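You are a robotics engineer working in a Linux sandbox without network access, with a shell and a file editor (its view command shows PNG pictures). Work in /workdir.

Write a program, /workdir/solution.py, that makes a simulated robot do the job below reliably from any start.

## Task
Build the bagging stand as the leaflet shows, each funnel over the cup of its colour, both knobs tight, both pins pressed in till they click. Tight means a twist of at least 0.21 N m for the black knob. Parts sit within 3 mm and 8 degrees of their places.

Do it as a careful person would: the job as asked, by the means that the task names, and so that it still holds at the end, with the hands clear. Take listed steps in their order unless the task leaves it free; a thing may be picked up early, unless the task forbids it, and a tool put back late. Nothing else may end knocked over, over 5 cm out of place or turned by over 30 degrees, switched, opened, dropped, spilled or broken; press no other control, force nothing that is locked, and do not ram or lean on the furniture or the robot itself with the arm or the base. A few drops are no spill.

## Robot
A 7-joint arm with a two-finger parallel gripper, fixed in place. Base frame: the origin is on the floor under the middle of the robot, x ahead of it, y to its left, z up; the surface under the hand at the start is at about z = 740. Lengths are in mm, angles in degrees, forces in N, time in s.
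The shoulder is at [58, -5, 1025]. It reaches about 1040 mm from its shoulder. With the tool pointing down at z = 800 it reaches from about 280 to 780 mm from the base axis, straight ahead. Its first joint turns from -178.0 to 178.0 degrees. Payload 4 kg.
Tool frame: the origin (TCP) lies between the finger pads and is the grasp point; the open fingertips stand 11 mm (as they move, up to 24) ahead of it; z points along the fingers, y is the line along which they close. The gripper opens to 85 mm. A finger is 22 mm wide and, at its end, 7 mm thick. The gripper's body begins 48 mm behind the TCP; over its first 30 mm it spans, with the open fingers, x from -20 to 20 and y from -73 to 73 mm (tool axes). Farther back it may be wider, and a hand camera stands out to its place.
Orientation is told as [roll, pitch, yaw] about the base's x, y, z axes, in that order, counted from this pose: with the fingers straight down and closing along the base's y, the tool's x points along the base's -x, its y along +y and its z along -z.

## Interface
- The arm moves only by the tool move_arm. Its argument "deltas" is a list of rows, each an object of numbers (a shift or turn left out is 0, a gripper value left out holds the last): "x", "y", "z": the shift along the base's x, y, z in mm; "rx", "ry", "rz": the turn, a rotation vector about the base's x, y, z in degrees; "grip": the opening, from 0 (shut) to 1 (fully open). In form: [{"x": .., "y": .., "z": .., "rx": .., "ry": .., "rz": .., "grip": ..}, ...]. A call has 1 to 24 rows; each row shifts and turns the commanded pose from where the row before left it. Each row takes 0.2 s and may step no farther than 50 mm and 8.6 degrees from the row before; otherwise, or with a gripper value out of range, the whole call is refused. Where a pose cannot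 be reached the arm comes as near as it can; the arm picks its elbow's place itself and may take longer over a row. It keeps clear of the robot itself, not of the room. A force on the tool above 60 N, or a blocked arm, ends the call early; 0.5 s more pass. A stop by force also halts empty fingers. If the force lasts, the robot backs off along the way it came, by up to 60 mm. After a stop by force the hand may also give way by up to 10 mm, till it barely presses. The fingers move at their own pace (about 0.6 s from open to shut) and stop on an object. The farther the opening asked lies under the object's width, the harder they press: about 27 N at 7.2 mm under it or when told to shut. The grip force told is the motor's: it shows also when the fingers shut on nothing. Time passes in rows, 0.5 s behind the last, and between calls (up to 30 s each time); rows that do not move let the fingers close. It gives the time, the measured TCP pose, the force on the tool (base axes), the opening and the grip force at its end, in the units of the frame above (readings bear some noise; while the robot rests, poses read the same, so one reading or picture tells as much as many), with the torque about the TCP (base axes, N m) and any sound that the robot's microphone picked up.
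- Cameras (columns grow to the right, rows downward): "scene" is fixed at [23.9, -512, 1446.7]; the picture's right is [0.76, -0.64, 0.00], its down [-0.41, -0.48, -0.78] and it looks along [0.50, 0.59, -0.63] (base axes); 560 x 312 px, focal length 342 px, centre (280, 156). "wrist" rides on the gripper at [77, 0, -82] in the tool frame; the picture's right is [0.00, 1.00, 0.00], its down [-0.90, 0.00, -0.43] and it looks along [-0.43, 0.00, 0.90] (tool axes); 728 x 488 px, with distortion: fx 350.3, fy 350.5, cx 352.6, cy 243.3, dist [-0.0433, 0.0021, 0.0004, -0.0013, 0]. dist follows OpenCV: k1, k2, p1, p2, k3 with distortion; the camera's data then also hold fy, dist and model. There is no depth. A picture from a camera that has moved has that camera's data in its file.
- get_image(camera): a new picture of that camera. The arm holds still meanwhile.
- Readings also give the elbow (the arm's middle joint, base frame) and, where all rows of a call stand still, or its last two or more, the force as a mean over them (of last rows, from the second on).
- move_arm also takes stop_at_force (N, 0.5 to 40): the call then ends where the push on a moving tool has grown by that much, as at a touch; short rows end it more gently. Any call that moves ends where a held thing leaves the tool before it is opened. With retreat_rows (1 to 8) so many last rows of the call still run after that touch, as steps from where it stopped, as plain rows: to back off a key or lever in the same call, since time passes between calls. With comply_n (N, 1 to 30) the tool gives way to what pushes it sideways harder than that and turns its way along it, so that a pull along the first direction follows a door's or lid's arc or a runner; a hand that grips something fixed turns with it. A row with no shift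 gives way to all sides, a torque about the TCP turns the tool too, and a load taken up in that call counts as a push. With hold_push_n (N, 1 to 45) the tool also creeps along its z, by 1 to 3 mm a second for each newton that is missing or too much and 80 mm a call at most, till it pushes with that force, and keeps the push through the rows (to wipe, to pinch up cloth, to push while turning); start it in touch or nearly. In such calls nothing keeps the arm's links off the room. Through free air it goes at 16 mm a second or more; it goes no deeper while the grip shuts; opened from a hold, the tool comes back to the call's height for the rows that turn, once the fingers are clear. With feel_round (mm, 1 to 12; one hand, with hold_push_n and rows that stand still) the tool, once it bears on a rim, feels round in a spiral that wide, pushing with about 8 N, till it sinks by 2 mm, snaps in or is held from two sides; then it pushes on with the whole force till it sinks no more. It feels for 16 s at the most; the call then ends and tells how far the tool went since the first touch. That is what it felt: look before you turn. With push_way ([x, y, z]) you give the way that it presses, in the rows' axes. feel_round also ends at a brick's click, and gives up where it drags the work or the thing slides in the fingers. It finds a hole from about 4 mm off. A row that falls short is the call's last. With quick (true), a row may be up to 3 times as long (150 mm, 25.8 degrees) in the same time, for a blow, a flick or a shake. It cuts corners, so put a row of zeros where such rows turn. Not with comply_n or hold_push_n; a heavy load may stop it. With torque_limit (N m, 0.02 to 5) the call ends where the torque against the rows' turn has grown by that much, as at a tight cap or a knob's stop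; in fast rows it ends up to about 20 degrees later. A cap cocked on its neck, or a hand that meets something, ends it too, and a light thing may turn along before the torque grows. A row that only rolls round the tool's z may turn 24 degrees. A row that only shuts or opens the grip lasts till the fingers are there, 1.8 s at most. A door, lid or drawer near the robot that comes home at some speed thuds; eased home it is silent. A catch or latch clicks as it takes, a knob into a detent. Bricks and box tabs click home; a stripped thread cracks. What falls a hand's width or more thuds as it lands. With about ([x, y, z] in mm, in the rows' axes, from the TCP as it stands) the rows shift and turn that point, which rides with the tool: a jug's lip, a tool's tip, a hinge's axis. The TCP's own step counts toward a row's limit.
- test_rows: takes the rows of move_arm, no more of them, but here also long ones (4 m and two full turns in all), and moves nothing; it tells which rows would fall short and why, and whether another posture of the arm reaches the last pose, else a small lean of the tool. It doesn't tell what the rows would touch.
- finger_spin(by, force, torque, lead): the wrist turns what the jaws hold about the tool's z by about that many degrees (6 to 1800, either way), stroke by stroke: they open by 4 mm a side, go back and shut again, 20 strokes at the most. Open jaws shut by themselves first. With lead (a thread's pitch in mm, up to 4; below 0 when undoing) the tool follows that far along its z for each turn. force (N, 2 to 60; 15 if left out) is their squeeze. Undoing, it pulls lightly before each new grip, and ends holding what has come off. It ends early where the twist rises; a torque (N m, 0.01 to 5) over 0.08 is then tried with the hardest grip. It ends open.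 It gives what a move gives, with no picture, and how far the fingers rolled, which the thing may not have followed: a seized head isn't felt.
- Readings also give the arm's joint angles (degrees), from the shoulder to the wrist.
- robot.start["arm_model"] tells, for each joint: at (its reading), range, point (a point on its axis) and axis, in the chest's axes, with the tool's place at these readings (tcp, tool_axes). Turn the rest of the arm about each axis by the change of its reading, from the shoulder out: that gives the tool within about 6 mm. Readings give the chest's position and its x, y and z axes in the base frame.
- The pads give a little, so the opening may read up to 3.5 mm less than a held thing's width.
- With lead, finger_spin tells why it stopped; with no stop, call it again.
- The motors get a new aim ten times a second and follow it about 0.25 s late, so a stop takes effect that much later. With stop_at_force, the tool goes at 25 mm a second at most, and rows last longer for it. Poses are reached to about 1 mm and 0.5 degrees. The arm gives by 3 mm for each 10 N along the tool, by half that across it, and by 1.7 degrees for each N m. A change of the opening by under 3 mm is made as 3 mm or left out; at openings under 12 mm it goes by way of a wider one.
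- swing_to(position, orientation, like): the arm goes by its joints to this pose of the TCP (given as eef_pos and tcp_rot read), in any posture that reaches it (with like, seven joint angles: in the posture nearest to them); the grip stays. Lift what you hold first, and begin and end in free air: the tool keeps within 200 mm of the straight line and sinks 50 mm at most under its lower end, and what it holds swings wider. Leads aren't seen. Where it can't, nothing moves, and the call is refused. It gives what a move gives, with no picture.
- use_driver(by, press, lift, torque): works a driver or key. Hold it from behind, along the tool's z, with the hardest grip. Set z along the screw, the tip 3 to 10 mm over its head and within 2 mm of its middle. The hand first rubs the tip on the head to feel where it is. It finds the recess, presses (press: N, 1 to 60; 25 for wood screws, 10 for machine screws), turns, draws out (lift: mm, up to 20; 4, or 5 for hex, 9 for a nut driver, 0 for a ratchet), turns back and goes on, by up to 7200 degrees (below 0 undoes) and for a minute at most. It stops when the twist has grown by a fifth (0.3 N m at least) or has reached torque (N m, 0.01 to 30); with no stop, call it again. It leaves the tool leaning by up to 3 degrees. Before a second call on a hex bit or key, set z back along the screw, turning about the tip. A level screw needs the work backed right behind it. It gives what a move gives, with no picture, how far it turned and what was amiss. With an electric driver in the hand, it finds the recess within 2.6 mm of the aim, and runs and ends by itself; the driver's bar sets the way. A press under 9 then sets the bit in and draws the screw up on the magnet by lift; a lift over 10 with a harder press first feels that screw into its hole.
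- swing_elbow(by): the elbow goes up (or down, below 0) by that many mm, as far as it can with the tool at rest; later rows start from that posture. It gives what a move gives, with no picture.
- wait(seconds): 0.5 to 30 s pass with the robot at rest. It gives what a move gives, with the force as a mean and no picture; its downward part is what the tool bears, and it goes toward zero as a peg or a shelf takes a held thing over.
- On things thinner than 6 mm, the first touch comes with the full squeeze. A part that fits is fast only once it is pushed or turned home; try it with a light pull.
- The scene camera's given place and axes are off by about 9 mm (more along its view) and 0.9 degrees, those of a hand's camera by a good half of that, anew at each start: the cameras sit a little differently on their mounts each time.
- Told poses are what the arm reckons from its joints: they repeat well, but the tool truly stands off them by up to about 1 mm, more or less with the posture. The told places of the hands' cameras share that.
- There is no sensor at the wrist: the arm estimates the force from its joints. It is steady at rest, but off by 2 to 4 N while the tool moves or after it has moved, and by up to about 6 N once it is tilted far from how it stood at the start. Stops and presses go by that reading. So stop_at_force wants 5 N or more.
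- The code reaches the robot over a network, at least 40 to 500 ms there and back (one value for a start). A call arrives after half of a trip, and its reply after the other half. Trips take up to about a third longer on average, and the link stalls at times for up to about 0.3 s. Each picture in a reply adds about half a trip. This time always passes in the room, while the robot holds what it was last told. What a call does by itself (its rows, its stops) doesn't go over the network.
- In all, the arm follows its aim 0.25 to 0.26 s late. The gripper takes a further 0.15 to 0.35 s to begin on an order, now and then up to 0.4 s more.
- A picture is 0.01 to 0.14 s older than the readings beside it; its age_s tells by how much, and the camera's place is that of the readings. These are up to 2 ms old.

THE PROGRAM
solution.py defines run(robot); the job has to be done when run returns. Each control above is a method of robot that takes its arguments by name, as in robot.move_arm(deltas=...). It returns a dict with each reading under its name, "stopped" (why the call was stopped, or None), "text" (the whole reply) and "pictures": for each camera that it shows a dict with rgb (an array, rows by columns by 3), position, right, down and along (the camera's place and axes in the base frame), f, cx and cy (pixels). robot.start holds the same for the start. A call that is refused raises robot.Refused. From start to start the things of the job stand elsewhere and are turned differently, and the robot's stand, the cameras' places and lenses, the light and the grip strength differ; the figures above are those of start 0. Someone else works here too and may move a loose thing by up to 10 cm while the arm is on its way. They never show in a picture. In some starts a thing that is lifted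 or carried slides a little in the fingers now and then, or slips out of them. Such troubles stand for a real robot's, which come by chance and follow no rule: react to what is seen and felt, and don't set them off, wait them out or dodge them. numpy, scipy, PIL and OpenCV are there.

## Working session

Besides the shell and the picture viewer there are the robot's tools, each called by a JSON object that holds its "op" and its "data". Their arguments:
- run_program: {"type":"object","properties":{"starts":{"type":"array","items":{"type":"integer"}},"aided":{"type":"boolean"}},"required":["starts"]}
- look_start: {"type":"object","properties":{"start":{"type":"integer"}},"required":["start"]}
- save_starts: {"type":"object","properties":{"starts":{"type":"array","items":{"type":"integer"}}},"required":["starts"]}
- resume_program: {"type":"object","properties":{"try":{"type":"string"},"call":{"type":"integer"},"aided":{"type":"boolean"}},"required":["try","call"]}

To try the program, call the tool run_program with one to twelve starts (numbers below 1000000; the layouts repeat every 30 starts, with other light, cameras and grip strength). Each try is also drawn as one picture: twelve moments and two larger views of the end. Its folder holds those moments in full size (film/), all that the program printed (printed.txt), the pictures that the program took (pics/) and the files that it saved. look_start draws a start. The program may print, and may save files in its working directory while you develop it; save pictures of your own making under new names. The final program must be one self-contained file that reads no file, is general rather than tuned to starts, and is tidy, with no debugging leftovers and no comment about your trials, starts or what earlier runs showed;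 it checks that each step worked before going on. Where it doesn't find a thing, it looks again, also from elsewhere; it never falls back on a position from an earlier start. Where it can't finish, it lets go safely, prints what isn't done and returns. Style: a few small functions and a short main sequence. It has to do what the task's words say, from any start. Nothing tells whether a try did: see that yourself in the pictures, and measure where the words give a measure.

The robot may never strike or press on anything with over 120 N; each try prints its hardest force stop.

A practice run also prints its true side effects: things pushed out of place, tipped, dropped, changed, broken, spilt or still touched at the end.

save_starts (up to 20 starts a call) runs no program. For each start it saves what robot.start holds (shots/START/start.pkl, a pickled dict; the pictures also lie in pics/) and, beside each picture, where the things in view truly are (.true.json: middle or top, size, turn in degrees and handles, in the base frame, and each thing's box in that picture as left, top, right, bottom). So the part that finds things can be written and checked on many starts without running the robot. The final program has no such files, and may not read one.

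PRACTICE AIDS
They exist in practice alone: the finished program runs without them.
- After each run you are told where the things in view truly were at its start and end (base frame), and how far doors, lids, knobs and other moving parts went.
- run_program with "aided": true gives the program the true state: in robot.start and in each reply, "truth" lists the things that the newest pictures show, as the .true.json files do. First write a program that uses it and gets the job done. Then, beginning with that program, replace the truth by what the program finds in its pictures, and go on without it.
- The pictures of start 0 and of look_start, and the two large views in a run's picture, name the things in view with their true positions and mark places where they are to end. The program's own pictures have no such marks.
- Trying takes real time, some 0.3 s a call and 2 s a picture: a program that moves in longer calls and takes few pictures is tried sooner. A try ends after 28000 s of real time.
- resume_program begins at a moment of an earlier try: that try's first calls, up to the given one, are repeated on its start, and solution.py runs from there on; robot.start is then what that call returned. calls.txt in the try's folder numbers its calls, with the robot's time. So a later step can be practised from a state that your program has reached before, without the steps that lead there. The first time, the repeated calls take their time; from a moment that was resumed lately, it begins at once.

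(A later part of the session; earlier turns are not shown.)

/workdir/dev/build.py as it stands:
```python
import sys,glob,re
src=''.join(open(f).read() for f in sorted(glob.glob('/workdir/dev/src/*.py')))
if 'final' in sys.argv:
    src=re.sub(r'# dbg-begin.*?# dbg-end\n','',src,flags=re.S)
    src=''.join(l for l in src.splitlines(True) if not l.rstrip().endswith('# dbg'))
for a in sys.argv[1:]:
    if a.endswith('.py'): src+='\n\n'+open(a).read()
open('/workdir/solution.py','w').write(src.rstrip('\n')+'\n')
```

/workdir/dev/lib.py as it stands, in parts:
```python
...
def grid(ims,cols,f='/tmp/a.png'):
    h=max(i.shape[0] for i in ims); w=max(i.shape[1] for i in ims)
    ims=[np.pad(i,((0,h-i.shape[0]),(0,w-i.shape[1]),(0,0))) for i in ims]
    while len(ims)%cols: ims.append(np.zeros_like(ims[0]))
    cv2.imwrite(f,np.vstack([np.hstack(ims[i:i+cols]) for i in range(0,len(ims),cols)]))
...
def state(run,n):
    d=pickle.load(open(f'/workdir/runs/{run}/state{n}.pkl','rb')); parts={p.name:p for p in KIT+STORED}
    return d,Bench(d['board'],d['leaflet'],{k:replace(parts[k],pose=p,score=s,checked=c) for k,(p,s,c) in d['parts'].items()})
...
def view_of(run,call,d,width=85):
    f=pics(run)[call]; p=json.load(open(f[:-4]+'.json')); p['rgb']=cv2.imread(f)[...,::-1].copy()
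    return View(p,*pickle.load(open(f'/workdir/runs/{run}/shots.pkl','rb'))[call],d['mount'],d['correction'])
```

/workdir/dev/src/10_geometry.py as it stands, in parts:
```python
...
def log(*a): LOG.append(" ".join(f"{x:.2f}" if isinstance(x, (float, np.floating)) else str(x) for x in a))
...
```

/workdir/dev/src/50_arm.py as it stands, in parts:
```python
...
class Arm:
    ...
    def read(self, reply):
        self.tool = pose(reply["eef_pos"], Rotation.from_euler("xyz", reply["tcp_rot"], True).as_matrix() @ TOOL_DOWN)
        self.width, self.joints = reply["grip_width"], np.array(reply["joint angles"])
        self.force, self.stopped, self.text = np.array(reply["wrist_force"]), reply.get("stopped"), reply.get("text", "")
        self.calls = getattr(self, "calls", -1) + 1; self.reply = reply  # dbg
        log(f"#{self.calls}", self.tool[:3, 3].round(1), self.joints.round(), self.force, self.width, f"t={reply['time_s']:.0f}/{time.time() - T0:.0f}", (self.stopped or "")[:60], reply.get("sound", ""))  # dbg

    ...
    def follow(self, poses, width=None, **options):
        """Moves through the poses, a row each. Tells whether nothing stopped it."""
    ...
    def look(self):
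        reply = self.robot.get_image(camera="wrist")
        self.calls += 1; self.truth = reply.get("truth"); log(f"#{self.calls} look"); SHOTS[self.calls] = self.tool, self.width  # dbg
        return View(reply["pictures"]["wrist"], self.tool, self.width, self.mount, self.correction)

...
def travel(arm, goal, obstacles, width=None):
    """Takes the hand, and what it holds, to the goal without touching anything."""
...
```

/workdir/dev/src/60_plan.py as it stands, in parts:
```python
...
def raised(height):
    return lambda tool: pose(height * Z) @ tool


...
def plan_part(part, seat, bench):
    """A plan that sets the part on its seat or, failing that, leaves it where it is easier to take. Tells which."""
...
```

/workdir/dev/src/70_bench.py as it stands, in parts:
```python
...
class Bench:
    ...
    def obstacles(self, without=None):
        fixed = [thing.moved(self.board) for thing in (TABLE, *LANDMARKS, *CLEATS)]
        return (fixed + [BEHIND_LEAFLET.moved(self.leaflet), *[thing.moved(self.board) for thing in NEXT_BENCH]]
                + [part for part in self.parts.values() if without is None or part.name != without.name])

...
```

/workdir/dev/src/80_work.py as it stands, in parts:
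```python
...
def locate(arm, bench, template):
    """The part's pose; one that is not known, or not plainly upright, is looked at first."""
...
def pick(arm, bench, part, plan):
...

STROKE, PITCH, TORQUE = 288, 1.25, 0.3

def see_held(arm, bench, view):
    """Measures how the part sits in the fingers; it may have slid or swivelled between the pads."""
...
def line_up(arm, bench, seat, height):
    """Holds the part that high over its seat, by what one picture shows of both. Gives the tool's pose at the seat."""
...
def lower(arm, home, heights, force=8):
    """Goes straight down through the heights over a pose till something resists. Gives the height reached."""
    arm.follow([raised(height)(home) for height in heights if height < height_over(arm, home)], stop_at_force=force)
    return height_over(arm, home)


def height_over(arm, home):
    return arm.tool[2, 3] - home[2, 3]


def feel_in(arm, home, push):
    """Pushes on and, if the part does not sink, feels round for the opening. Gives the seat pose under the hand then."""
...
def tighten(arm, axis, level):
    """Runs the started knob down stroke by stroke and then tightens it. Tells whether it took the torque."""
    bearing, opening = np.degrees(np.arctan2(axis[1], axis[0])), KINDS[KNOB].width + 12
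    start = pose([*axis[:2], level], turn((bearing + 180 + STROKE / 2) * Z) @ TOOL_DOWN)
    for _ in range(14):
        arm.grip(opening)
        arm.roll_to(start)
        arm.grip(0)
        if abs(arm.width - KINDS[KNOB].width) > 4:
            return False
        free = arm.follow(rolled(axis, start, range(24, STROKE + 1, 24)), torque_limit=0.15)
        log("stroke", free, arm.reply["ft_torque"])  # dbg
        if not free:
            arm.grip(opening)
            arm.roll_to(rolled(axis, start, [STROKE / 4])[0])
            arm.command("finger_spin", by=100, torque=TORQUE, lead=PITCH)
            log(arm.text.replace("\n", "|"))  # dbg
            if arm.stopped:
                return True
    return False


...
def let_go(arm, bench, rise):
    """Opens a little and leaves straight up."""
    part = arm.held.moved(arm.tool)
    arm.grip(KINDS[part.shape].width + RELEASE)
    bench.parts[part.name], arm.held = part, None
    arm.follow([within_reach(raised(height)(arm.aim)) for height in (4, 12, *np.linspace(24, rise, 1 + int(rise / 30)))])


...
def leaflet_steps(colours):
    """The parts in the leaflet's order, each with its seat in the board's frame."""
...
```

```bash
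cd /workdir; sed '/=== state9/,$d' $(ls -d runs/017*)/log.txt | cut -c1-700
```

```text
#0 [557.2   6.  911.8] [ 1. 33.  1. 88. -1. 60. -0.] [-1.3 -0.4  0.2] 31.50 t=267/473  
=== state8 at call 147 time 267.30 real 473
#148 [387.1 -91.1 862.5] [ 58.  31.  63. 144.  41.   3. -70.] [-1.8 -1.2  0.4] 85.20 t=270/474  
#149 look
#150 [ 409.1  -95.8 1020. ] [ 75.  -5.  62. 125.  46.  54. -66.] [-2.5 -0.5  1. ] 85.20 t=271/477  
#151 [ 355.3 -224.4 1019.9] [-30.  -2.   9. 117.  -3.  47.  11.] [-1.6 -0.9 -0.3] 85.20 t=277/481  
#152 [ 307.6 -193.8  864.8] [-40.  10.   3. 143. -27.  10.  38.] [-1.1 -1.3  0. ] 85.20 t=279/482  
#153 look
#154 [ 355.3 -223.3 1021. ] [-26.  -2.  13. 117.  -4.  47.  11.] [-2.3 -1.4  0.5] 85.20 t=281/484  
#155 [ 284.8 -309.  1019.8] [-77.   5.   3. 118. -42.  56.  69.] [-2.3 -1.9  0.4] 85.20 t=284/486  
#156 [ 232.3 -250.3  861. ] [-98.  21. -10. 143. -69.  33. 119.] [-2.1 -1.5  0.4] 85.20 t=286/488  
#157 look
inspected 0.83 [ 299.38 -171.76    9.05] 10.00
plan left knob False 1.97 45 leans 2.09 12.00
#158 [ 289.9 -169.2  819.1] [-20.  23.  18. 133. -11.  27.  47.] [-1.6 -1.4 -1.2] 45.20 t=291/495  
#159 look
confirm left knob 0.86 [-0.53 -0.17  0.01] 0.25 | truth [ 1.2 -0.2 -0.3] tilt 10
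#160 [ 289.5 -168.5  813.6] [-22.  24.  17. 134. -13.  26.  48.] [-0.7  0.4  0.5] 45.20 t=292/497  
#161 [ 287.8 -168.5  772.9] [-27.  31.  11. 136. -16.  16.  52.] [ 0.  -0.6  0.3] 45.20 t=295/499  
#162 [ 287.9 -168.5  773.1] [-27.  31.  11. 136. -16.  16.  52.] [-0.2 -0.6  0.6] 30.00 t=297/501  
#163 [ 288.1 -168.9  798.4] [-24.  26.  15. 134. -14.  22.  50.] [-1.5 -0.4 -0.2] 30.00 t=298/503  
#164 [474.5  51.2 813.2] [ 16.  40.  15.  98. -13.  56.   5.] [-0.7  0.7  0.3] 30.00 t=301/508  
#165 look
held 0.65 [-0.1  -0.02  0.34] [-0.    0.49  0.  ] | truth [ 0.9 -0.2 -0.5] tilt 1
#166 [474.7  50.6 806.5] [ 15.  41.  15.  98. -13.  55.   6.] [-0.2  0.9  0.1] 30.00 t=302/510  
#167 [475.1  50.4 796.5] [ 15.  42.  15.  98. -14.  54.   6.] [-0.3 -0.2  2.4] 30.00 t=304/516  
set down at -1.44
#168 [475.   50.3 795.6] [ 15.  42.  15.  98. -13.  54.   6.] [-0.1 -0.7  0.8] 38.00 t=305/520  
#169 [474.6  50.  840.5] [ 16.  38.  16.  96. -12.  60.   5.] [-1.2  1.5 -1.3] 38.00 t=307/521  
plan left knob True 0.00 45 leans 0.00 0.00
#170 [471.3  51.1 841. ] [ 18.  30.  16. 110. -12.  41.   5.] [-2.2 -0.7 -0.2] 44.80 t=308/522  
#171 look
confirm left knob 0.78 [ 0.74 -0.37 -0.06] 0.15 | truth [ 0.6 -0.3 -1.2] tilt 0
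#172 [471.9  50.5 835.7] [ 18.  31.  16. 110. -12.  41.   5.] [-0.2 -0.1  1.4] 44.80 t=309/524  
#173 [471.9  50.5 794.7] [ 16.  36.  13. 112. -14.  34.   6.] [-1.1 -0.8 -0.6] 44.80 t=311/525  
#174 [472.   50.5 795. ] [ 16.  36.  14. 112. -14.  34.   6.] [-1.  -0.8 -0.6] 30.00 t=313/532  
#175 [471.4  50.4 820.1] [ 17.  33.  14. 111. -13.  38.   5.] [-2.1 -1.2 -1. ] 30.00 t=314/535  
#176 [557.  255.5 900.5] [32. 41.  8. 75. -6. 65.  8.] [ 0.1 -0.1  0.3] 30.00 t=317/539  
#177 look
held 0.68 [-0.39  0.04  1.17] [-0.    1.68 -0.  ] | truth [ 0.8 -0.  -0.5] tilt 0
board 0.68 [ 0.13  0.25 -0.59] [ 0.   -0.   -0.02]
#178 [559.  255.6 900.4] [31. 42.  8. 71. -6. 69.  7.] [-1.3 -0.4  0.3] 30.00 t=318/541  
#179 [558.1 254.6 899.2] [31. 42.  8. 72. -6. 68.  8.] [-0.9  0.1  0.3] 30.00 t=319/542  
#180 [557.7 254.7 888.4] [31. 43.  8. 73. -6. 67.  8.] [-1.8  1.   0.2] 30.00 t=322/557 stopped in row 15: the force on the tool changed by as much  
knob touches at 6.80
#181 [557.7 253.3 887.9] [ 42.  43.  30.  77. -24.  66. -74.] [-5.4 -0.7  7.9] 30.00 t=325/579  
#182 [557.6 253.3 887.9] [ 42.  43.  30.  77. -24.  66. -74.] [-2.4 -0.6  0.6] 40.80 t=327/586  
#183 [557.8 253.2 880.1] [ 44.  44.  31.  77. -23.  65. -76.] [-0.8  0.5 -1.3] 40.80 t=328/586  
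#184 [557.4 253.  880.8] [ -2.  58. -65.  75.  52.  78. 107.] [-0.7  0.3  0.1] 40.80 t=332/590  
#185 [557.4 254.  880.4] [ -2.  58. -65.  75.  52.  78. 107.] [0.1 1.9 0.1] 29.20 t=333/596  
#186 [557.1 254.3 879.5] [ 53.  50.  51.  77. -39.  71. -91.] [-0.8  1.3 -0.5] 29.20 t=339/649 stopped in row 12: the torque grew by the amount asked; the  
stroke False [-0.15, 0.2, -0.09]
#187 [557.2 254.3 879.5] [ 53.  50.  51.  77. -39.  71. -91.] [-2.3  0.6 -0.6] 41.20 t=340/654  
#188 [557.  254.3 883.6] [ 53.  49.  51.  77. -38.  72. -91.] [-0.4 -1.1  0.3] 41.20 t=341/655  
#189 [557.1 252.9 883.8] [ -4.  66. -80.  75.  65.  87.  29.] [-0.3 -0.6  0.5] 41.20 t=344/658  
#190 [557.3 254.2 883.2] [ 10.  46. -34.  75.  26.  66. -49.] [-1.6 -0.6  0.2] 44.80 t=352/708  
time_s: 351.9|eef_pos: [557.3, 254.2, 883.2]|tcp_rot: [0.0, 0.0, 176.6]|wrist_force: [-1.6, -0.6, 0.2]|mean force: [-1.35, -0.1, -0.63]|ft_torque: [0.02, -0.08, -0.02]|grip_width: 44.8|finger_force: 0.0|joint angles: [9.5, 46.5, -34.0, 75.0, 26.3, 66.3, -49.0]|elbow: [360.0, 44.0, 1317.1]|chest position: [0.1, 0.2, 1024.9]|chest axes: [[1.0, 0.0, 0.0], [0.0, 1.0, 0.0], [0.0, 0.0, 1.0]]|fingers rolled: 100.0|strokes: 2
#191 [557.3 254.2 883.1] [ 10.  47. -34.  75.  26.  66. -49.] [-1.6 -0.5  0.2] 40.80 t=353/709  
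#192 [557.3 254.2 883.1] [ 10.  47. -34.  75.  26.  66. -49.] [-1.4 -0.5  0.3] 40.80 t=354/710  
#193 [556.8 253.8 882.9] [ -4.  66. -80.  75.  65.  87. 101.] [-0.9  0.8 -0.9] 40.80 t=357/713  
#194 [557.3 254.  884. ] [ -4.  66. -80.  75.  64.  87. 101.] [-1.   1.5  0. ] 29.20 t=358/718  
#195 [557.4 254.  883.8] [ -1.  57. -63.  74.  50.  78.  81.] [-0.5  0.2  1. ] 29.20 t=360/728 stopped in row 2: the torque grew by the amount asked; the c 
stroke False [-0.12, -0.05, 0.06]
#196 [557.4 254.  883.7] [ -1.  57. -63.  74.  50.  78.  81.] [-0.8 -0.4  0.3] 41.20 t=361/733  
#197 [557.4 254.  883.9] [ -1.  57. -63.  74.  50.  78.  81.] [-0.8 -0.3  0.3] 41.20 t=362/734  
#198 [556.5 253.5 883.7] [ 11.  46. -31.  75.  24.  66.  52.] [-1.6 -0.9 -0.8] 41.20 t=363/735  
#199 [556.7 254.2 882.8] [ 26.  42.  -2.  76.   2.  62. -32.] [ 0.   0.  -0.4] 44.80 t=371/787  
time_s: 370.6|eef_pos: [556.7, 254.2, 882.8]|tcp_rot: [-0.1, 0.0, 176.5]|wrist_force: [0.0, 0.0, -0.4]|mean force: [-0.13, -0.28, -0.06]|ft_torque: [-0.08, 0.16, -0.13]|grip_width: 44.8|finger_force: 0.2|joint angles: [25.6, 41.8, -2.4, 76.1, 1.7, 62.1, -31.7]|elbow: [315.1, 115.9, 1339.1]|chest position: [0.1, 0.2, 1024.9]|chest axes: [[1.0, 0.0, 0.0], [0.0, 1.0, 0.0], [0.0, 0.0, 1.0]]|fingers rolled: 100.0|strokes: 2
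#200 [556.7 254.2 882.8] [ 26.  42.  -2.  76.   2.  62. -32.] [ 0.   0.1 -0.4] 40.80 t=372/788  
#201 [556.8 254.2 883.9] [ 26.  42.  -2.  76.   2.  62. -32.] [-1.5  0.3 -1.3] 40.80 t=373/789  
#202 [557.9 253.6 884. ] [ -4.  65. -79.  74.  63.  87. 102.] [-1.7  0.7 -0.1] 40.80 t=376/792  
#203 [557.4 254.1 883.7] [ -4.  65. -79.  74.  63.  87. 102.] [-1.  -0.1 -0.8] 30.00 t=377/797  
#204 [557.4 254.  883.5] [  1.  54. -56.  75.  44.  74.  75.] [-2.2  0.5 -0.2] 30.00 t=379/810 stopped in row 2: the torque grew by the amount asked; the c 
stroke False [-0.17, -0.36, -0.13]
#205 [557.3 254.  883.4] [  1.  54. -56.  75.  44.  74.  75.] [-2.1  0.5 -0.6] 40.80 t=380/813  
#206 [557.4 254.  883.6] [  1.  54. -56.  75.  44.  74.  75.] [-2.2  0.4 -0.6] 40.80 t=380/814  
#207 [557.2 254.  883.4] [ 12.  45. -29.  75.  23.  65.  53.] [ 0.2 -0.1  0. ] 40.80 t=382/815  
#208 [557.  254.3 883.2] [ 26.  42.  -1.  76.   1.  63. -31.] [-0.7  0.7 -0.3] 44.50 t=389/866  
time_s: 389.2|eef_pos: [557.0, 254.3, 883.2]|tcp_rot: [0.2, -0.1, 176.6]|wrist_force: [-0.7, 0.7, -0.3]|mean force: [-0.77, 0.63, -0.35]|ft_torque: [-0.04, 0.05, -0.04]|grip_width: 44.5|finger_force: 0.0|joint angles: [26.4, 41.9, -1.1, 75.7, 0.9, 62.6, -31.0]|elbow: [314.1, 120.0, 1338.0]|chest position: [0.1, 0.2, 1024.9]|chest axes: [[1.0, 0.0, 0.0], [0.0, 1.0, 0.0], [0.0, 0.0, 1.0]]|fingers rolled: 100.0|strokes: 2
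#209 [557.1 254.3 883.2] [ 26.  42.  -1.  76.   1.  63. -31.] [-0.8  0.9 -0.3] 41.20 t=390/868  
#210 [555.8 253.2 882.8] [ 26.  42.  -1.  77.   1.  62. -31.] [-0.4  0.6  0.3] 41.20 t=391/868  
#211 [557.  253.7 883.7] [ -4.  64. -77.  74.  61.  85. 102.] [-1.6 -0.4 -0.7] 41.20 t=394/871  
#212 [556.9 254.1 883.5] [ -4.  64. -77.  74.  61.  85. 102.] [-0.1  0.9 -1.5] 29.20 t=396/876  
#213 [556.9 253.9 882.6] [  59.   56.   68.   78.  -51.   79. -111.] [-0.9  0.  -0.2] 29.20 t=401/925  
stroke True [-0.03, -0.06, -0.06]
#214 [557.3 254.  883.4] [  59.   56.   68.   78.  -51.   79. -111.] [-0.5  0.1  0.1] 41.20 t=403/930  
#215 [557.2 254.  883.6] [  59.   56.   68.   78.  -51.   79. -111.] [-0.6  0.1  0.2] 41.20 t=403/931  
#216 [557.2 253.9 883.3] [ -2.  58. -64.  75.  51.  78. 108.] [-1.   1.7 -1.1] 41.20 t=408/935  
#217 [557.1 254.2 882.9] [ -2.  58. -64.  75.  51.  77. 108.] [-1.   1.2 -0.5] 30.00 t=409/940  
#218 [557.1 254.2 882.7] [  5.  49. -44.  75.  34.  68.  87.] [-1.1  0.1 -1. ] 30.00 t=411/952 stopped in row 2: the torque grew by the amount asked; the c 
stroke False [0.05, -0.17, 0.06]
#219 [557.1 254.1 882.7] [  5.  49. -44.  75.  34.  68.  87.] [-1.5 -0.2 -0.8] 40.80 t=412/956  
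#220 [556.8 254.2 883.7] [  6.  49. -43.  75.  34.  69.  86.] [0.8 0.2 0. ] 40.80 t=413/957  
#221 [556.7 253.7 883.7] [ 21.  42. -11.  76.   8.  63.  64.] [ 0.2  0.8 -1.4] 40.80 t=414/958  
#222 [556.7 254.  883.5] [ 32.  42.   9.  76.  -7.  63. -25.] [-0.7 -0.3 -0.8] 44.50 t=422/1008  
time_s: 421.5|eef_pos: [556.7, 254.0, 883.5]|tcp_rot: [-0.1, -0.2, 176.7]|wrist_force: [-0.7, -0.3, -0.8]|mean force: [-0.87, -0.09, -0.65]|ft_torque: [-0.05, -0.03, 0.09]|grip_width: 44.5|finger_force: 0.2|joint angles: [32.0, 41.7, 9.4, 76.2, -7.2, 62.7, -25.0]|elbow: [301.0, 144.1, 1337.9]|chest position: [0.1, 0.2, 1024.9]|chest axes: [[1.0, 0.0, 0.0], [0.0, 1.0, 0.0], [0.0, 0.0, 1.0]]|fingers rolled: 100.0|strokes: 2
#223 [556.7 254.  883.5] [ 32.  42.   9.  76.  -7.  63. -25.] [-0.8 -0.2 -0.6] 41.20 t=423/1009  
#224 [556.4 254.1 883.4] [ 32.  42.  10.  76.  -7.  62. -25.] [-0.2  0.2 -0.1] 41.20 t=424/1010  
#225 [556.6 253.9 883.2] [ -3.  59. -68.  75.  54.  79. 106.] [-1.4 -0.6 -1.1] 41.20 t=427/1012  
#226 [556.6 254.1 883. ] [ -3.  59. -68.  75.  54.  79. 106.] [-1.1 -0.1  0.8] 29.50 t=428/1018  
#227 [556.7 254.  881.8] [  59.   57.   69.   78.  -52.   80. -110.] [-1.9 -1.9  0. ] 29.20 t=434/1072  
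stroke True [-0.05, -0.11, 0.0]
#228 [556.6 254.3 883.5] [  59.   56.   69.   78.  -52.   80. -111.] [-1.1 -0.2 -0.6] 41.20 t=435/1076  
#229 [556.6 254.1 883.1] [  59.   56.   69.   78.  -52.   80. -111.] [-1.  -0.2 -0.7] 41.20 t=436/1077  
#230 [556.5 253.8 882.6] [ -1.  56. -62.  75.  49.  76. 109.] [-1.5 -0.6 -0.2] 41.20 t=440/1081  
#231 [556.4 254.  883.7] [ -1.  56. -62.  75.  49.  76. 109.] [ 0.5  1.3 -0.6] 30.00 t=442/1086  
#232 [556.8 254.  882.6] [  58.   56.   68.   77.  -52.   80. -111.] [-1.9 -1.   0. ] 30.00 t=447/1128  
stroke True [-0.14, -0.24, -0.07]
#233 [557.  254.  883.4] [  58.   56.   68.   77.  -52.   80. -111.] [-0.8 -0.3 -1.5] 40.80 t=448/1133  
#234 [557.  254.  883.1] [  58.   56.   68.   77.  -52.   80. -111.] [-0.6 -0.3 -1. ] 40.80 t=448/1134  
#235 [557.  253.2 883.5] [ -1.  56. -62.  75.  49.  76. 109.] [-2.1 -0.3  0.6] 40.80 t=453/1139  
#236 [556.7 254.  883. ] [ -1.  56. -62.  75.  49.  76. 109.] [-0.5 -0.2  0.1] 29.20 t=454/1144  
#237 [556.9 253.9 881.9] [  58.   56.   68.   78.  -52.   80. -111.] [-0.8 -2.4 -1.1] 29.20 t=459/1187  
stroke True [0.2, 0.0, -0.18]
#238 [556.9 254.  883.2] [  58.   56.   68.   77.  -52.   80. -111.] [-1.5  0.3 -0.1] 41.20 t=460/1193  
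#239 [556.8 253.9 882.9] [  58.   56.   68.   77.  -52.   80. -111.] [-1.7  0.2 -0.1] 41.20 t=461/1194  
#240 [556.7 253.9 883.5] [ -2.  57. -64.  75.  51.  77. 108.] [-1.   0.1 -1.9] 41.20 t=466/1198  
#241 [556.6 253.9 883. ] [ -2.  57. -64.  75.  51.  77. 108.] [-0.7  0.3 -0.7] 29.50 t=467/1204  
#242 [556.9 254.2 882.6] [ 38.  42.  20.  77. -15.  63. -15.] [-0.7 -0.6 -0.3] 29.50 t=470/1234 stopped in row 8: the torque grew by the amount asked; the c 
stroke False [-0.09, -0.01, -0.12]
#243 [556.9 254.2 882.7] [ 38.  42.  20.  77. -15.  63. -15.] [-0.7 -0.8 -0.3] 40.80 t=471/1240  
#244 [556.9 254.3 883.6] [ 38.  42.  20.  77. -15.  64. -15.] [-1.3 -0.2 -1.5] 40.80 t=472/1241  
#245 [557.7 253.7 882.9] [  3.  52. -50.  75.  40.  72.  43.] [ 0.1 -0.3  0. ] 40.80 t=474/1243  
#246 [556.6 254.1 883.1] [  3.  51. -48.  75.  38.  70.  38.] [-1.9  0.6  0.3] 44.50 t=486/1310 the twist at the wrist rose to the torque asked for 
time_s: 486.1|eef_pos: [556.6, 254.1, 883.1]|tcp_rot: [-0.1, 0.1, -88.9]|wrist_force: [-1.9, 0.6, 0.3]|mean force: [-1.89, 0.47, 0.3]|ft_torque: [-0.18, -0.07, -0.09]|grip_width: 44.5|finger_force: 0.0|joint angles: [3.4, 51.0, -48.4, 74.8, 37.8, 70.5, 37.9]|elbow: [384.0, 11.0, 1294.0]|chest position: [0.1, 0.2, 1024.9]|chest axes: [[1.0, 0.0, 0.0], [0.0, 1.0, 0.0], [0.0, 0.0, 1.0]]|fingers rolled: 2.0|strokes: 2|stopped: the twist at the wrist rose to the torque asked for
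#247 [556.6 254.1 883.1] [  3.  51. -48.  75.  38.  70.  38.] [-1.8  0.7  0.3] 38.50 t=487/1311  
#248 [556.6 253.5 928.6] [  3.  48. -50.  71.  35.  76.  40.] [-0.1  0.2 -1.5] 38.50 t=489/1312  
#249 look
board 0.72 [-0.17  0.14 -0.92] [-0.    0.    0.02]
seated? left knob 0.80 [-0.03 -0.39 -0.18] 0.18 | truth [ 0.2 -0.2 -0.3] tilt 0
```

```bash
cd /workdir
sed -n '/=== state9/,$p' runs/017_start0/log.txt | grep -v '^#.*\] [0-9.]* t=[0-9/]* *$\|look$\|^time_s' | cut -c1-170; grep -i -c "crack\|sound" runs/017_start0/log.txt
```

```text
=== state9 at call 249 time 488.60 real 1313
plan right knob False 2.21 45 leans 12.00 12.00
confirm right knob 0.84 [ 0.19 -0.01 -0.03] 0.11 | truth [-0.6 -0.3 -1.2] tilt 0
held 0.74 [-0.5  -0.02  1.53] [ 0.   -0.38 -0.  ] | truth [-0.3  1.   0.3] tilt 0
set down at -1.24
plan right knob True 0.10 45 leans 0.00 0.00
confirm right knob 0.79 [-0.72  0.41 -0.04] 0.17 | truth [ 0.1  0.7 -1.2] tilt 0
held 0.65 [-0.64 -0.09  1.32] [ 0.    0.93 -0.  ] | truth [0.9 0.3 0.2] tilt 0
board 0.77 [-0.24 -0.14 -0.89] [-0.    0.   -0.06]
#275 [556.9   6.3 888.1] [-3. 35. -5. 88.  3. 58. -3.] [ 0.7 -0.9  0.2] 29.20 t=548/1418 stopped in row 15: the force on the tool changed by as much  
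knob touches at 7.03
stroke True [0.11, -0.08, 0.07]
stroke True [0.01, 0.03, 0.19]
#291 [556.7   5.8 879.6] [-22.  41. -38.  90.  27.  59.  77.] [-0.4 -0.4 -0.7] 29.50 t=586/1586 stopped in row 3: the torque grew by the amount asked; the c 
stroke False [-0.22, 0.02, 0.11]
#300 [556.7   6.2 882.6] [-12.  36. -20.  90.  14.  57.  55.] [-0.7 -1.6 -1.4] 29.20 t=605/1667 stopped in row 5: the torque grew by the amount asked; the c 
stroke False [-0.22, -0.23, -0.06]
stroke True [0.18, 0.08, 0.12]
stroke True [0.01, -0.02, -0.01]
stroke True [-0.07, -0.3, 0.05]
#324 [556.3   6.1 882.7] [ 19.  36.  29.  92. -20.  57. -14.] [-1.7 -1.3  0.3] 29.50 t=665/1948 stopped in row 8: the torque grew by the amount asked; the c 
stroke False [-0.13, -0.04, 0.04]
#333 [555.9   7.2 882.7] [-29.  46. -53.  89.  39.  65.  75.] [-4.1  0.2  0. ] 28.80 t=685/2041 stopped in row 3: the torque grew by the amount asked; the c 
stroke False [0.01, 0.08, -0.11]
#337 [556.3   5.7 883.4] [-15.  37. -25.  89.  17.  57.  57.] [-0.4  1.3  0.4] 44.50 t=699/2106 the twist at the wrist rose to the torque asked for 
board 0.77 [-0.11 -0.17 -0.53] [0.   0.   0.03]
seated? right knob 0.85 [-0.52 -0.36 -0.24] 0.12 | truth [-0.8 -0.2 -0.7] tilt 0
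=== state10 at call 340 time 701.40 real 2110
plan blue funnel True 0.03 72 leans 4.66 0.00
confirm blue funnel 0.74 [ 0.39 -0.28 -0.53] 0.47 | truth [-0.2  0.4 -0.7] tilt 5
held 0.75 [-0.99 -0.01  1.59] [-0.01 -0.56 -0.  ] | truth [0.4 0.9 1.2] tilt 1
board 0.67 [-0.04 -0.03 -0.83] [ 0.    0.   -0.14]
lowered to -1.09
board 0.70 [ 0.12 -0.02 -0.76] [ 0.   -0.   -0.11]
seated? blue funnel 0.89 [-0.21  0.73 -1.19] 0.23 | truth [ 0.2  1.3 -0.5] tilt 0
=== state11 at call 354 time 723.50 real 2164
plan yellow funnel True 0.03 72 leans 0.00 0.00
confirm yellow funnel 0.64 [ 0.3  -0.31 -0.52] 0.50 | truth [ 0.1 -0.  -0.7] tilt 0
held 0.72 [-1.12 -0.    1.43] [-0.   -0.35  0.  ] | truth [0.8 0.8 1.1] tilt 0
board 0.68 [ 0.1   0.13 -0.48] [ 0.   -0.   -0.12]
lowered to -1.28
board 0.71 [ 0.35  0.27 -0.57] [ 0.   -0.   -0.08]
seated? yellow funnel 0.87 [-0.37  0.35 -1.15] 0.15 | truth [-0.1  1.5 -0.6] tilt 0
=== state12 at call 367 time 745.80 real 2222
plan red funnel True 0.30 72 leans 0.29 0.00
confirm red funnel 0.63 [ 0.56  0.35 -0.54] 0.84 | truth [ 0.  -0.1 -1.3] tilt 0
held 0.74 [-1.07  0.    1.66] [-0.01 -0.55 -0.  ] | truth [1.  0.7 0.7] tilt 1
board 0.72 [ 0.78 -0.5  -0.85] [-0.    0.    0.05]
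#378 [556.   57.4 884.7] [ -3.  35. -15.  90.  10.  55.  30.] [-1.9  0.   0.7] 55.20 t=766/2272 stopped in row 18: the force on the tool changed by as much  
lowered to -0.75
board 0.75 [ 0.27 -0.2  -0.55] [ 0.   -0.    0.06]
seated? red funnel 0.86 [-0.44 -0.53 -1.27] 0.17 | truth [ 0.3  0.2 -0.7] tilt 0
=== state13 at call 381 time 768.90 real 2280
0
```

View /workdir/runs/017_start0/film.png

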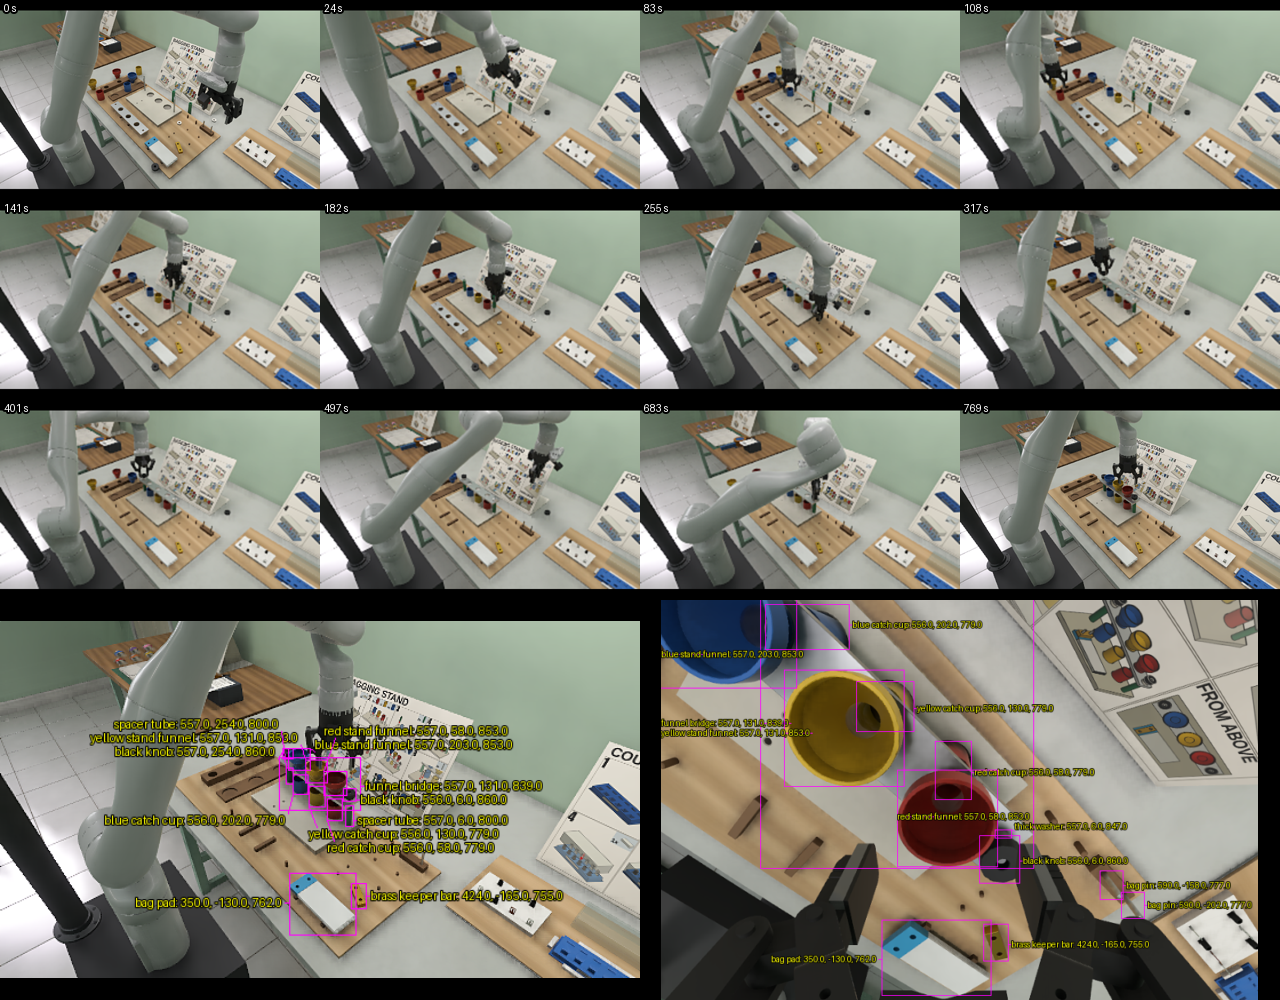

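```bash
cd /workdir && sed -i 's/torque_limit=0.15/torque_limit=0.24/; s/by=100, torque=TORQUE/by=40, torque=TORQUE/; s/288, 1.25, 0.3/288, 1.25, 0.33/' dev/src/80_work.py && cat > dev/x2.py <<'E'
part,seat=leaflet_steps(colours)[13]
part=locate(arm,bench,part); plan,direct=plan_part(part,bench.board@seat,bench); log(direct,plan.cost,inv(bench.board)@plan.place); pick(arm,bench,part,plan)
travel(arm, raised(23)(plan.place), bench.obstacles())
home=line_up(arm,bench,seat,23)
h=lower(arm,home,range(19,-8,-1),7); log('touch',h)
if h>10: home=feel_in(arm,home,8)
def show():
    v=arm.look(); see_held(arm,bench,v); log([t['centre'] for t in arm.truth if 'pin' in t['name']])
show()
for push in (10,18,26,35,45):
    arm.follow([arm.aim]*6,hold_push_n=push,push_way=[0,0,-1]); arm.aim=arm.tool
    log('push',push,height_over(arm,home),arm.text.replace('\n','|')[90:],list(arm.reply)); show()
    if 'click' in arm.text: break
let_go(arm,bench,45); arm.look(); log([t['centre'] for t in arm.truth if 'pin' in t['name']])
E
echo "dict(stop=13,skip=(8,9),resume='015_start0/state8.pkl',call=147,then='/workdir/dev/x2.py')" > options.txt;  python dev/build.py
```

```text
(no output)
```

{"op": "resume_program", "data": {"try": "015_start0", "call": 147, "aided": true}}

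```text
start 0: the program ran to its end; ended at 379 s after 73 calls; force stops 0; side effects: none; picture: runs/018_start0/film.png
truly, at the start (base frame, mm): funnel bridge middle [360.0, 130.0, 765.0], turned -90.0 degrees; blue catch cup middle [490.0, 335.0, 777.0], turned -90.0 degrees; blue stand funnel middle [563.0, 393.0, 780.0], turned -172.0 degrees; yellow catch cup middle [664.0, 466.0, 766.0], turned 96.0 degrees; yellow stand funnel middle [342.0, 490.0, 779.0], turned -107.0 degrees; red catch cup middle [333.0, 374.0, 775.0], turned -36.0 degrees; red stand funnel middle [524.0, 514.0, 770.0], turned 106.0 degrees; spacer tube middle [629.0, -36.0, 775.0], turned -55.0 degrees; thick washer middle [530.0, -60.0, 753.0], turned -90.0 degrees; spacer tube middle [633.0, 92.0, 775.0], turned -81.0 degrees; thick washer middle [681.0, -155.0, 744.0], turned 74.0 degrees; bag pad middle [350.0, -130.0, 762.0], turned -90.0 degrees; brass keeper bar middle [424.0, -165.0, 755.0], turned -27.0 degrees; black knob middle [772.0, -169.0, 749.0], turned 175.0 degrees; black knob middle [289.0, -170.0, 750.0], turned -117.0 degrees; bag pin middle [590.0, -158.0, 777.0], turned -90.0 degrees
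truly, at the end (base frame, mm): funnel bridge middle [557.0, 130.0, 839.0], turned -90.0 degrees; blue catch cup middle [557.0, 203.0, 779.0], turned -62.0 degrees; blue stand funnel middle [557.0, 201.0, 853.0], turned 165.0 degrees; yellow catch cup middle [557.0, 131.0, 779.0], turned 79.0 degrees; yellow stand funnel middle [558.0, 129.0, 853.0], turned -122.0 degrees; red catch cup middle [556.0, 58.0, 779.0], turned -35.0 degrees; red stand funnel middle [558.0, 58.0, 853.0], turned 99.0 degrees; spacer tube middle [558.0, 6.0, 800.0], turned -53.0 degrees; thick washer middle [557.0, 6.0, 847.0], turned -17.0 degrees; bag pad middle [350.0, -130.0, 762.0], turned -90.0 degrees; brass keeper bar middle [424.0, -165.0, 755.0], turned -27.0 degrees; black knob middle [772.0, -169.0, 749.0], turned 175.0 degrees; black knob middle [289.0, -170.0, 750.0], turned -117.0 degrees; bagging stand work board middle [460.0, 130.0, 755.0], turned -90.0 degrees; stand base middle [515.0, 130.0, 806.0], turned -90.0 degrees; bagging stand leaflet middle [778.0, 94.0, 873.0], turned -87.0 degrees
```

```bash
cd /workdir; sed -n '/=== state13/,$p' $(ls -d runs/018*)/log.txt | cut -c1-800
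```

```text
=== state13 at call 191 time 343.20 real 295
True 0.69 [[  0.     1.    -0.   -60.  ]
 [  1.    -0.    -0.    27.  ]
 [ -0.    -0.    -1.    76.45]
 [  0.     0.     0.     1.  ]]
#192 [ 590.8 -157.5  861.8] [-13.  43.   7.  79.  -6.  59.   6.] [-2.2  0.5 -0.7] 22.00 t=347/298  
#193 look
confirm far pin 0.85 [ 0.06  0.14 -0.01] 0.45 | truth [-0.1 -0.2 -1.2] tilt 0
#194 [ 591.1 -157.4  857.2] [-12.  44.   7.  78.  -6.  60.   6.] [-0.1 -1.  -1.7] 22.00 t=348/300  
#195 [ 590.8 -157.4  816.6] [-13.  47.   7.  80.  -6.  54.   6.] [-1.4  0.2 -1. ] 22.00 t=350/302  
#196 [ 590.8 -157.6  816.8] [-13.  47.   7.  80.  -6.  54.   6.] [-1.2  0.2 -0.9] 5.50 t=352/308  
#197 [ 590.9 -157.1  842. ] [-13.  44.   7.  79.  -6.  58.   6.] [-0.8  0.3 -1.1] 5.50 t=353/314  
#198 [487.  190.8 840.3] [ 23.  35.  -1.  99.   0.  46. -24.] [-1.3 -0.1  0.3] 5.50 t=357/322  
#199 look
held 0.25 [-5.51 -0.13 -0.14] [  0.   -10.84   0.  ] | truth [ 5.6 -0.1 -1.9] tilt 1
board 0.57 [-0.31 -0.79 -1.48] [ 0.   -0.   -0.07]
#200 [484.2 190.7 839.6] [ 30.  30.   4. 110.   5.  30. -30.] [-1.1 -1.2  0.3] 5.50 t=358/332  
#201 look
held 0.67 [3.31 0.12 0.29] [-0.02  5.94 -0.03] | truth [ 2.   0.1 -1.1] tilt 11
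board 0.61 [-0.36 -0.51 -1.5 ] [ 0.   -0.   -0.02]
#202 [486.1 191.2 840.2] [ 26.  33.   1. 104.   2.  39. -26.] [-2.4 -0.1  0.3] 5.50 t=359/337  
#203 [485.3 190.  838.8] [ 26.  33.   1. 104.   2.  39. -26.] [-2.2 -0.9 -0.4] 5.50 t=360/345  
#204 look
held 0.51 [-6.73 -0.24  6.  ] [-0.01 -2.23 -0.  ] | truth [ 8.1 -0.2  5.5] tilt 5
board 0.57 [-0.32 -0.5  -1.47] [ 0. -0.  0.]
#205 [489.4 189.6 845.5] [ 27.  32.   2. 105.   3.  37. -27.] [-0.4 -1.6  0.6] 5.50 t=361/354  
#206 [489.7 189.8 830.8] [ 27.  33.   2. 106.   3.  35. -27.] [-1.8 -1.8 -0.6] 5.50 t=365/368 stopped in row 16: the force on the tool changed by as much  
touch 7.56
#207 look
held 0.30 [-0.19  0.23  0.01] [-0.01 -1.75 -0.01] | truth [8.3 0.1 5.7] tilt 7
[[494.0, 190.0, 791.0]]
#208 [491.6 190.3 830.7] [ 27.  33.   2. 106.   3.  34. -28.] [-1.2  0.3 10.3] 6.00 t=367/387  
push 10 7.46 .2, 0.3, 10.3]|mean force: [-1.58, -0.28, 9.22]|ft_torque: [-0.26, -0.16, -0.02]|grip_width: 6.0|finger_force: 25.9|joint angles: [26.7, 33.3, 1.9, 106.0, 3.1, 34.2, -27.5]|elbow: [269.3, 99.1, 1376.1]|joints allow a turn about the tool's z of: [210.0, -260.0]|chest position: [-0.1, 0.1, 1024.9]|chest axes: [[1.0, 0.0, 0.0002], [0.0, 1.0, 0.0001], [-0.0002, -0.0001, 1.0]] ['stopped', 'text', 'time_s', 'eef_pos', 'tcp_rot', 'wrist_force', 'mean force', 'ft_torque', 'grip_width', 'finger_force', 'joint angles', 'elbow', "joints allow a turn about the tool's z of", 'chest position', 'chest axes', 'truth', 'pictures']
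#209 look
held 0.25 [-5.85 -0.    5.93] [ 0.   15.43 -0.  ] 
[]
#210 [492.6 190.1 824.9] [ 27.  34.   2. 106.   3.  33. -28.] [-0.7 -2.4 14.6] 6.00 t=369/406  
push 18 1.66 .7, -2.4, 14.6]|mean force: [-1.04, -1.26, 13.71]|ft_torque: [-0.28, -0.09, 0.0]|grip_width: 6.0|finger_force: 25.2|joint angles: [27.0, 34.0, 2.1, 106.2, 3.3, 33.3, -27.8]|elbow: [272.1, 101.9, 1373.0]|joints allow a turn about the tool's z of: [210.0, -260.0]|chest position: [-0.1, 0.1, 1024.9]|chest axes: [[1.0, 0.0, 0.0002], [0.0, 1.0, 0.0001], [-0.0002, -0.0001, 1.0]] ['stopped', 'text', 'time_s', 'eef_pos', 'tcp_rot', 'wrist_force', 'mean force', 'ft_torque', 'grip_width', 'finger_force', 'joint angles', 'elbow', "joints allow a turn about the tool's z of", 'chest position', 'chest axes', 'truth', 'pictures']
#211 look
held 0.18 [-2.61  1.65  0.13] [ 0.01 14.56 -0.02] 
[]
#212 [493.  189.6 810.3] [ 27.  36.   2. 107.   3.  31. -28.] [-0.9 -3.8 17.3] 5.50 t=371/424  
push 26 -12.94 .9, -3.8, 17.3]|mean force: [-0.71, -3.14, 15.58]|ft_torque: [0.0, -0.04, 0.03]|grip_width: 5.5|finger_force: 25.8|joint angles: [26.9, 35.6, 2.2, 106.9, 3.3, 30.8, -27.8]|elbow: [280.8, 106.0, 1366.9]|joints allow a turn about the tool's z of: [210.0, -260.0]|chest position: [-0.2, -0.0, 1024.9]|chest axes: [[1.0, 0.0, 0.0003], [0.0, 1.0, 0.0002], [-0.0003, -0.0002, 1.0]] ['stopped', 'text', 'time_s', 'eef_pos', 'tcp_rot', 'wrist_force', 'mean force', 'ft_torque', 'grip_width', 'finger_force', 'joint angles', 'elbow', "joints allow a turn about the tool's z of", 'chest position', 'chest axes', 'truth', 'pictures']
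#213 look
held 0.10 [-6.   -0.01 -0.21] [  0.   -13.32   0.  ] 
[]
#214 [493.  190.5 790.3] [ 27.  38.   2. 107.   3.  28. -28.] [-5.5 -5.1 33.9] 5.50 t=373/444  
push 35 -32.94 .5, -5.1, 33.9]|mean force: [-2.24, -3.48, 21.51]|ft_torque: [-0.08, 0.16, 0.01]|grip_width: 5.5|finger_force: 26.1|joint angles: [26.8, 38.1, 2.1, 107.3, 3.1, 28.2, -27.7]|elbow: [294.0, 113.0, 1356.1]|joints allow a turn about the tool's z of: [210.0, -260.0]|chest position: [-0.7, -0.2, 1024.8]|chest axes: [[1.0, 0.0, 0.0006], [0.0, 1.0, 0.0003], [-0.0006, -0.0003, 1.0]] ['stopped', 'text', 'time_s', 'eef_pos', 'tcp_rot', 'wrist_force', 'mean force', 'ft_torque', 'grip_width', 'finger_force', 'joint angles', 'elbow', "joints allow a turn about the tool's z of", 'chest position', 'chest axes', 'truth', 'pictures']
#215 look
held 0.00 [-4.    0.03  6.  ] [-0. 15.  0.] 
[]
#216 [493.  190.5 790.3] [ 27.  38.   2. 107.   3.  28. -28.] [-7.8 -6.3 43.1] 5.50 t=375/467  
push 45 -32.94 .8, -6.3, 43.1]|mean force: [-8.22, -6.39, 43.85]|ft_torque: [-0.12, 0.27, 0.0]|grip_width: 5.5|finger_force: 25.2|joint angles: [26.9, 38.1, 2.1, 107.3, 3.1, 28.1, -27.7]|elbow: [294.0, 113.0, 1356.1]|joints allow a turn about the tool's z of: [210.0, -260.0]|chest position: [-0.9, -0.2, 1024.8]|chest axes: [[1.0, 0.0, 0.0008], [0.0, 1.0, 0.0004], [-0.0008, -0.0004, 1.0]] ['stopped', 'text', 'time_s', 'eef_pos', 'tcp_rot', 'wrist_force', 'mean force', 'ft_torque', 'grip_width', 'finger_force', 'joint angles', 'elbow', "joints allow a turn about the tool's z of", 'chest position', 'chest axes', 'truth', 'pictures']
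#217 look
held 0.00 [-0.03  0.01  6.  ] [ 0.   15.02 -0.  ] 
[]
#218 [493.5 191.6 790.5] [ 27.  38.   2. 107.   3.  28. -28.] [-1.6 -0.7  0.5] 14.80 t=378/491  
#219 [490.  190.  811.9] [ 27.  35.   2. 107.   3.  32. -27.] [-0.4 -1.4  0. ] 14.80 t=379/504  
#220 look
[]
```

```bash
cd /workdir && cat > /tmp/t6.py <<'E'
exec(open('/workdir/dev/lib.py').read())
run='018_start0'; d,b=state(run,13); ims=[]
for c in (193,199,207):
    v=view_of(run,c,d); ims.append(cv2.resize(v.rgb[150:430,230:480,::-1],None,fx=2.4,fy=2.4,interpolation=cv2.INTER_CUBIC))
grid(ims,3)
E
python /tmp/t6.py
```

```text
(no output)
```

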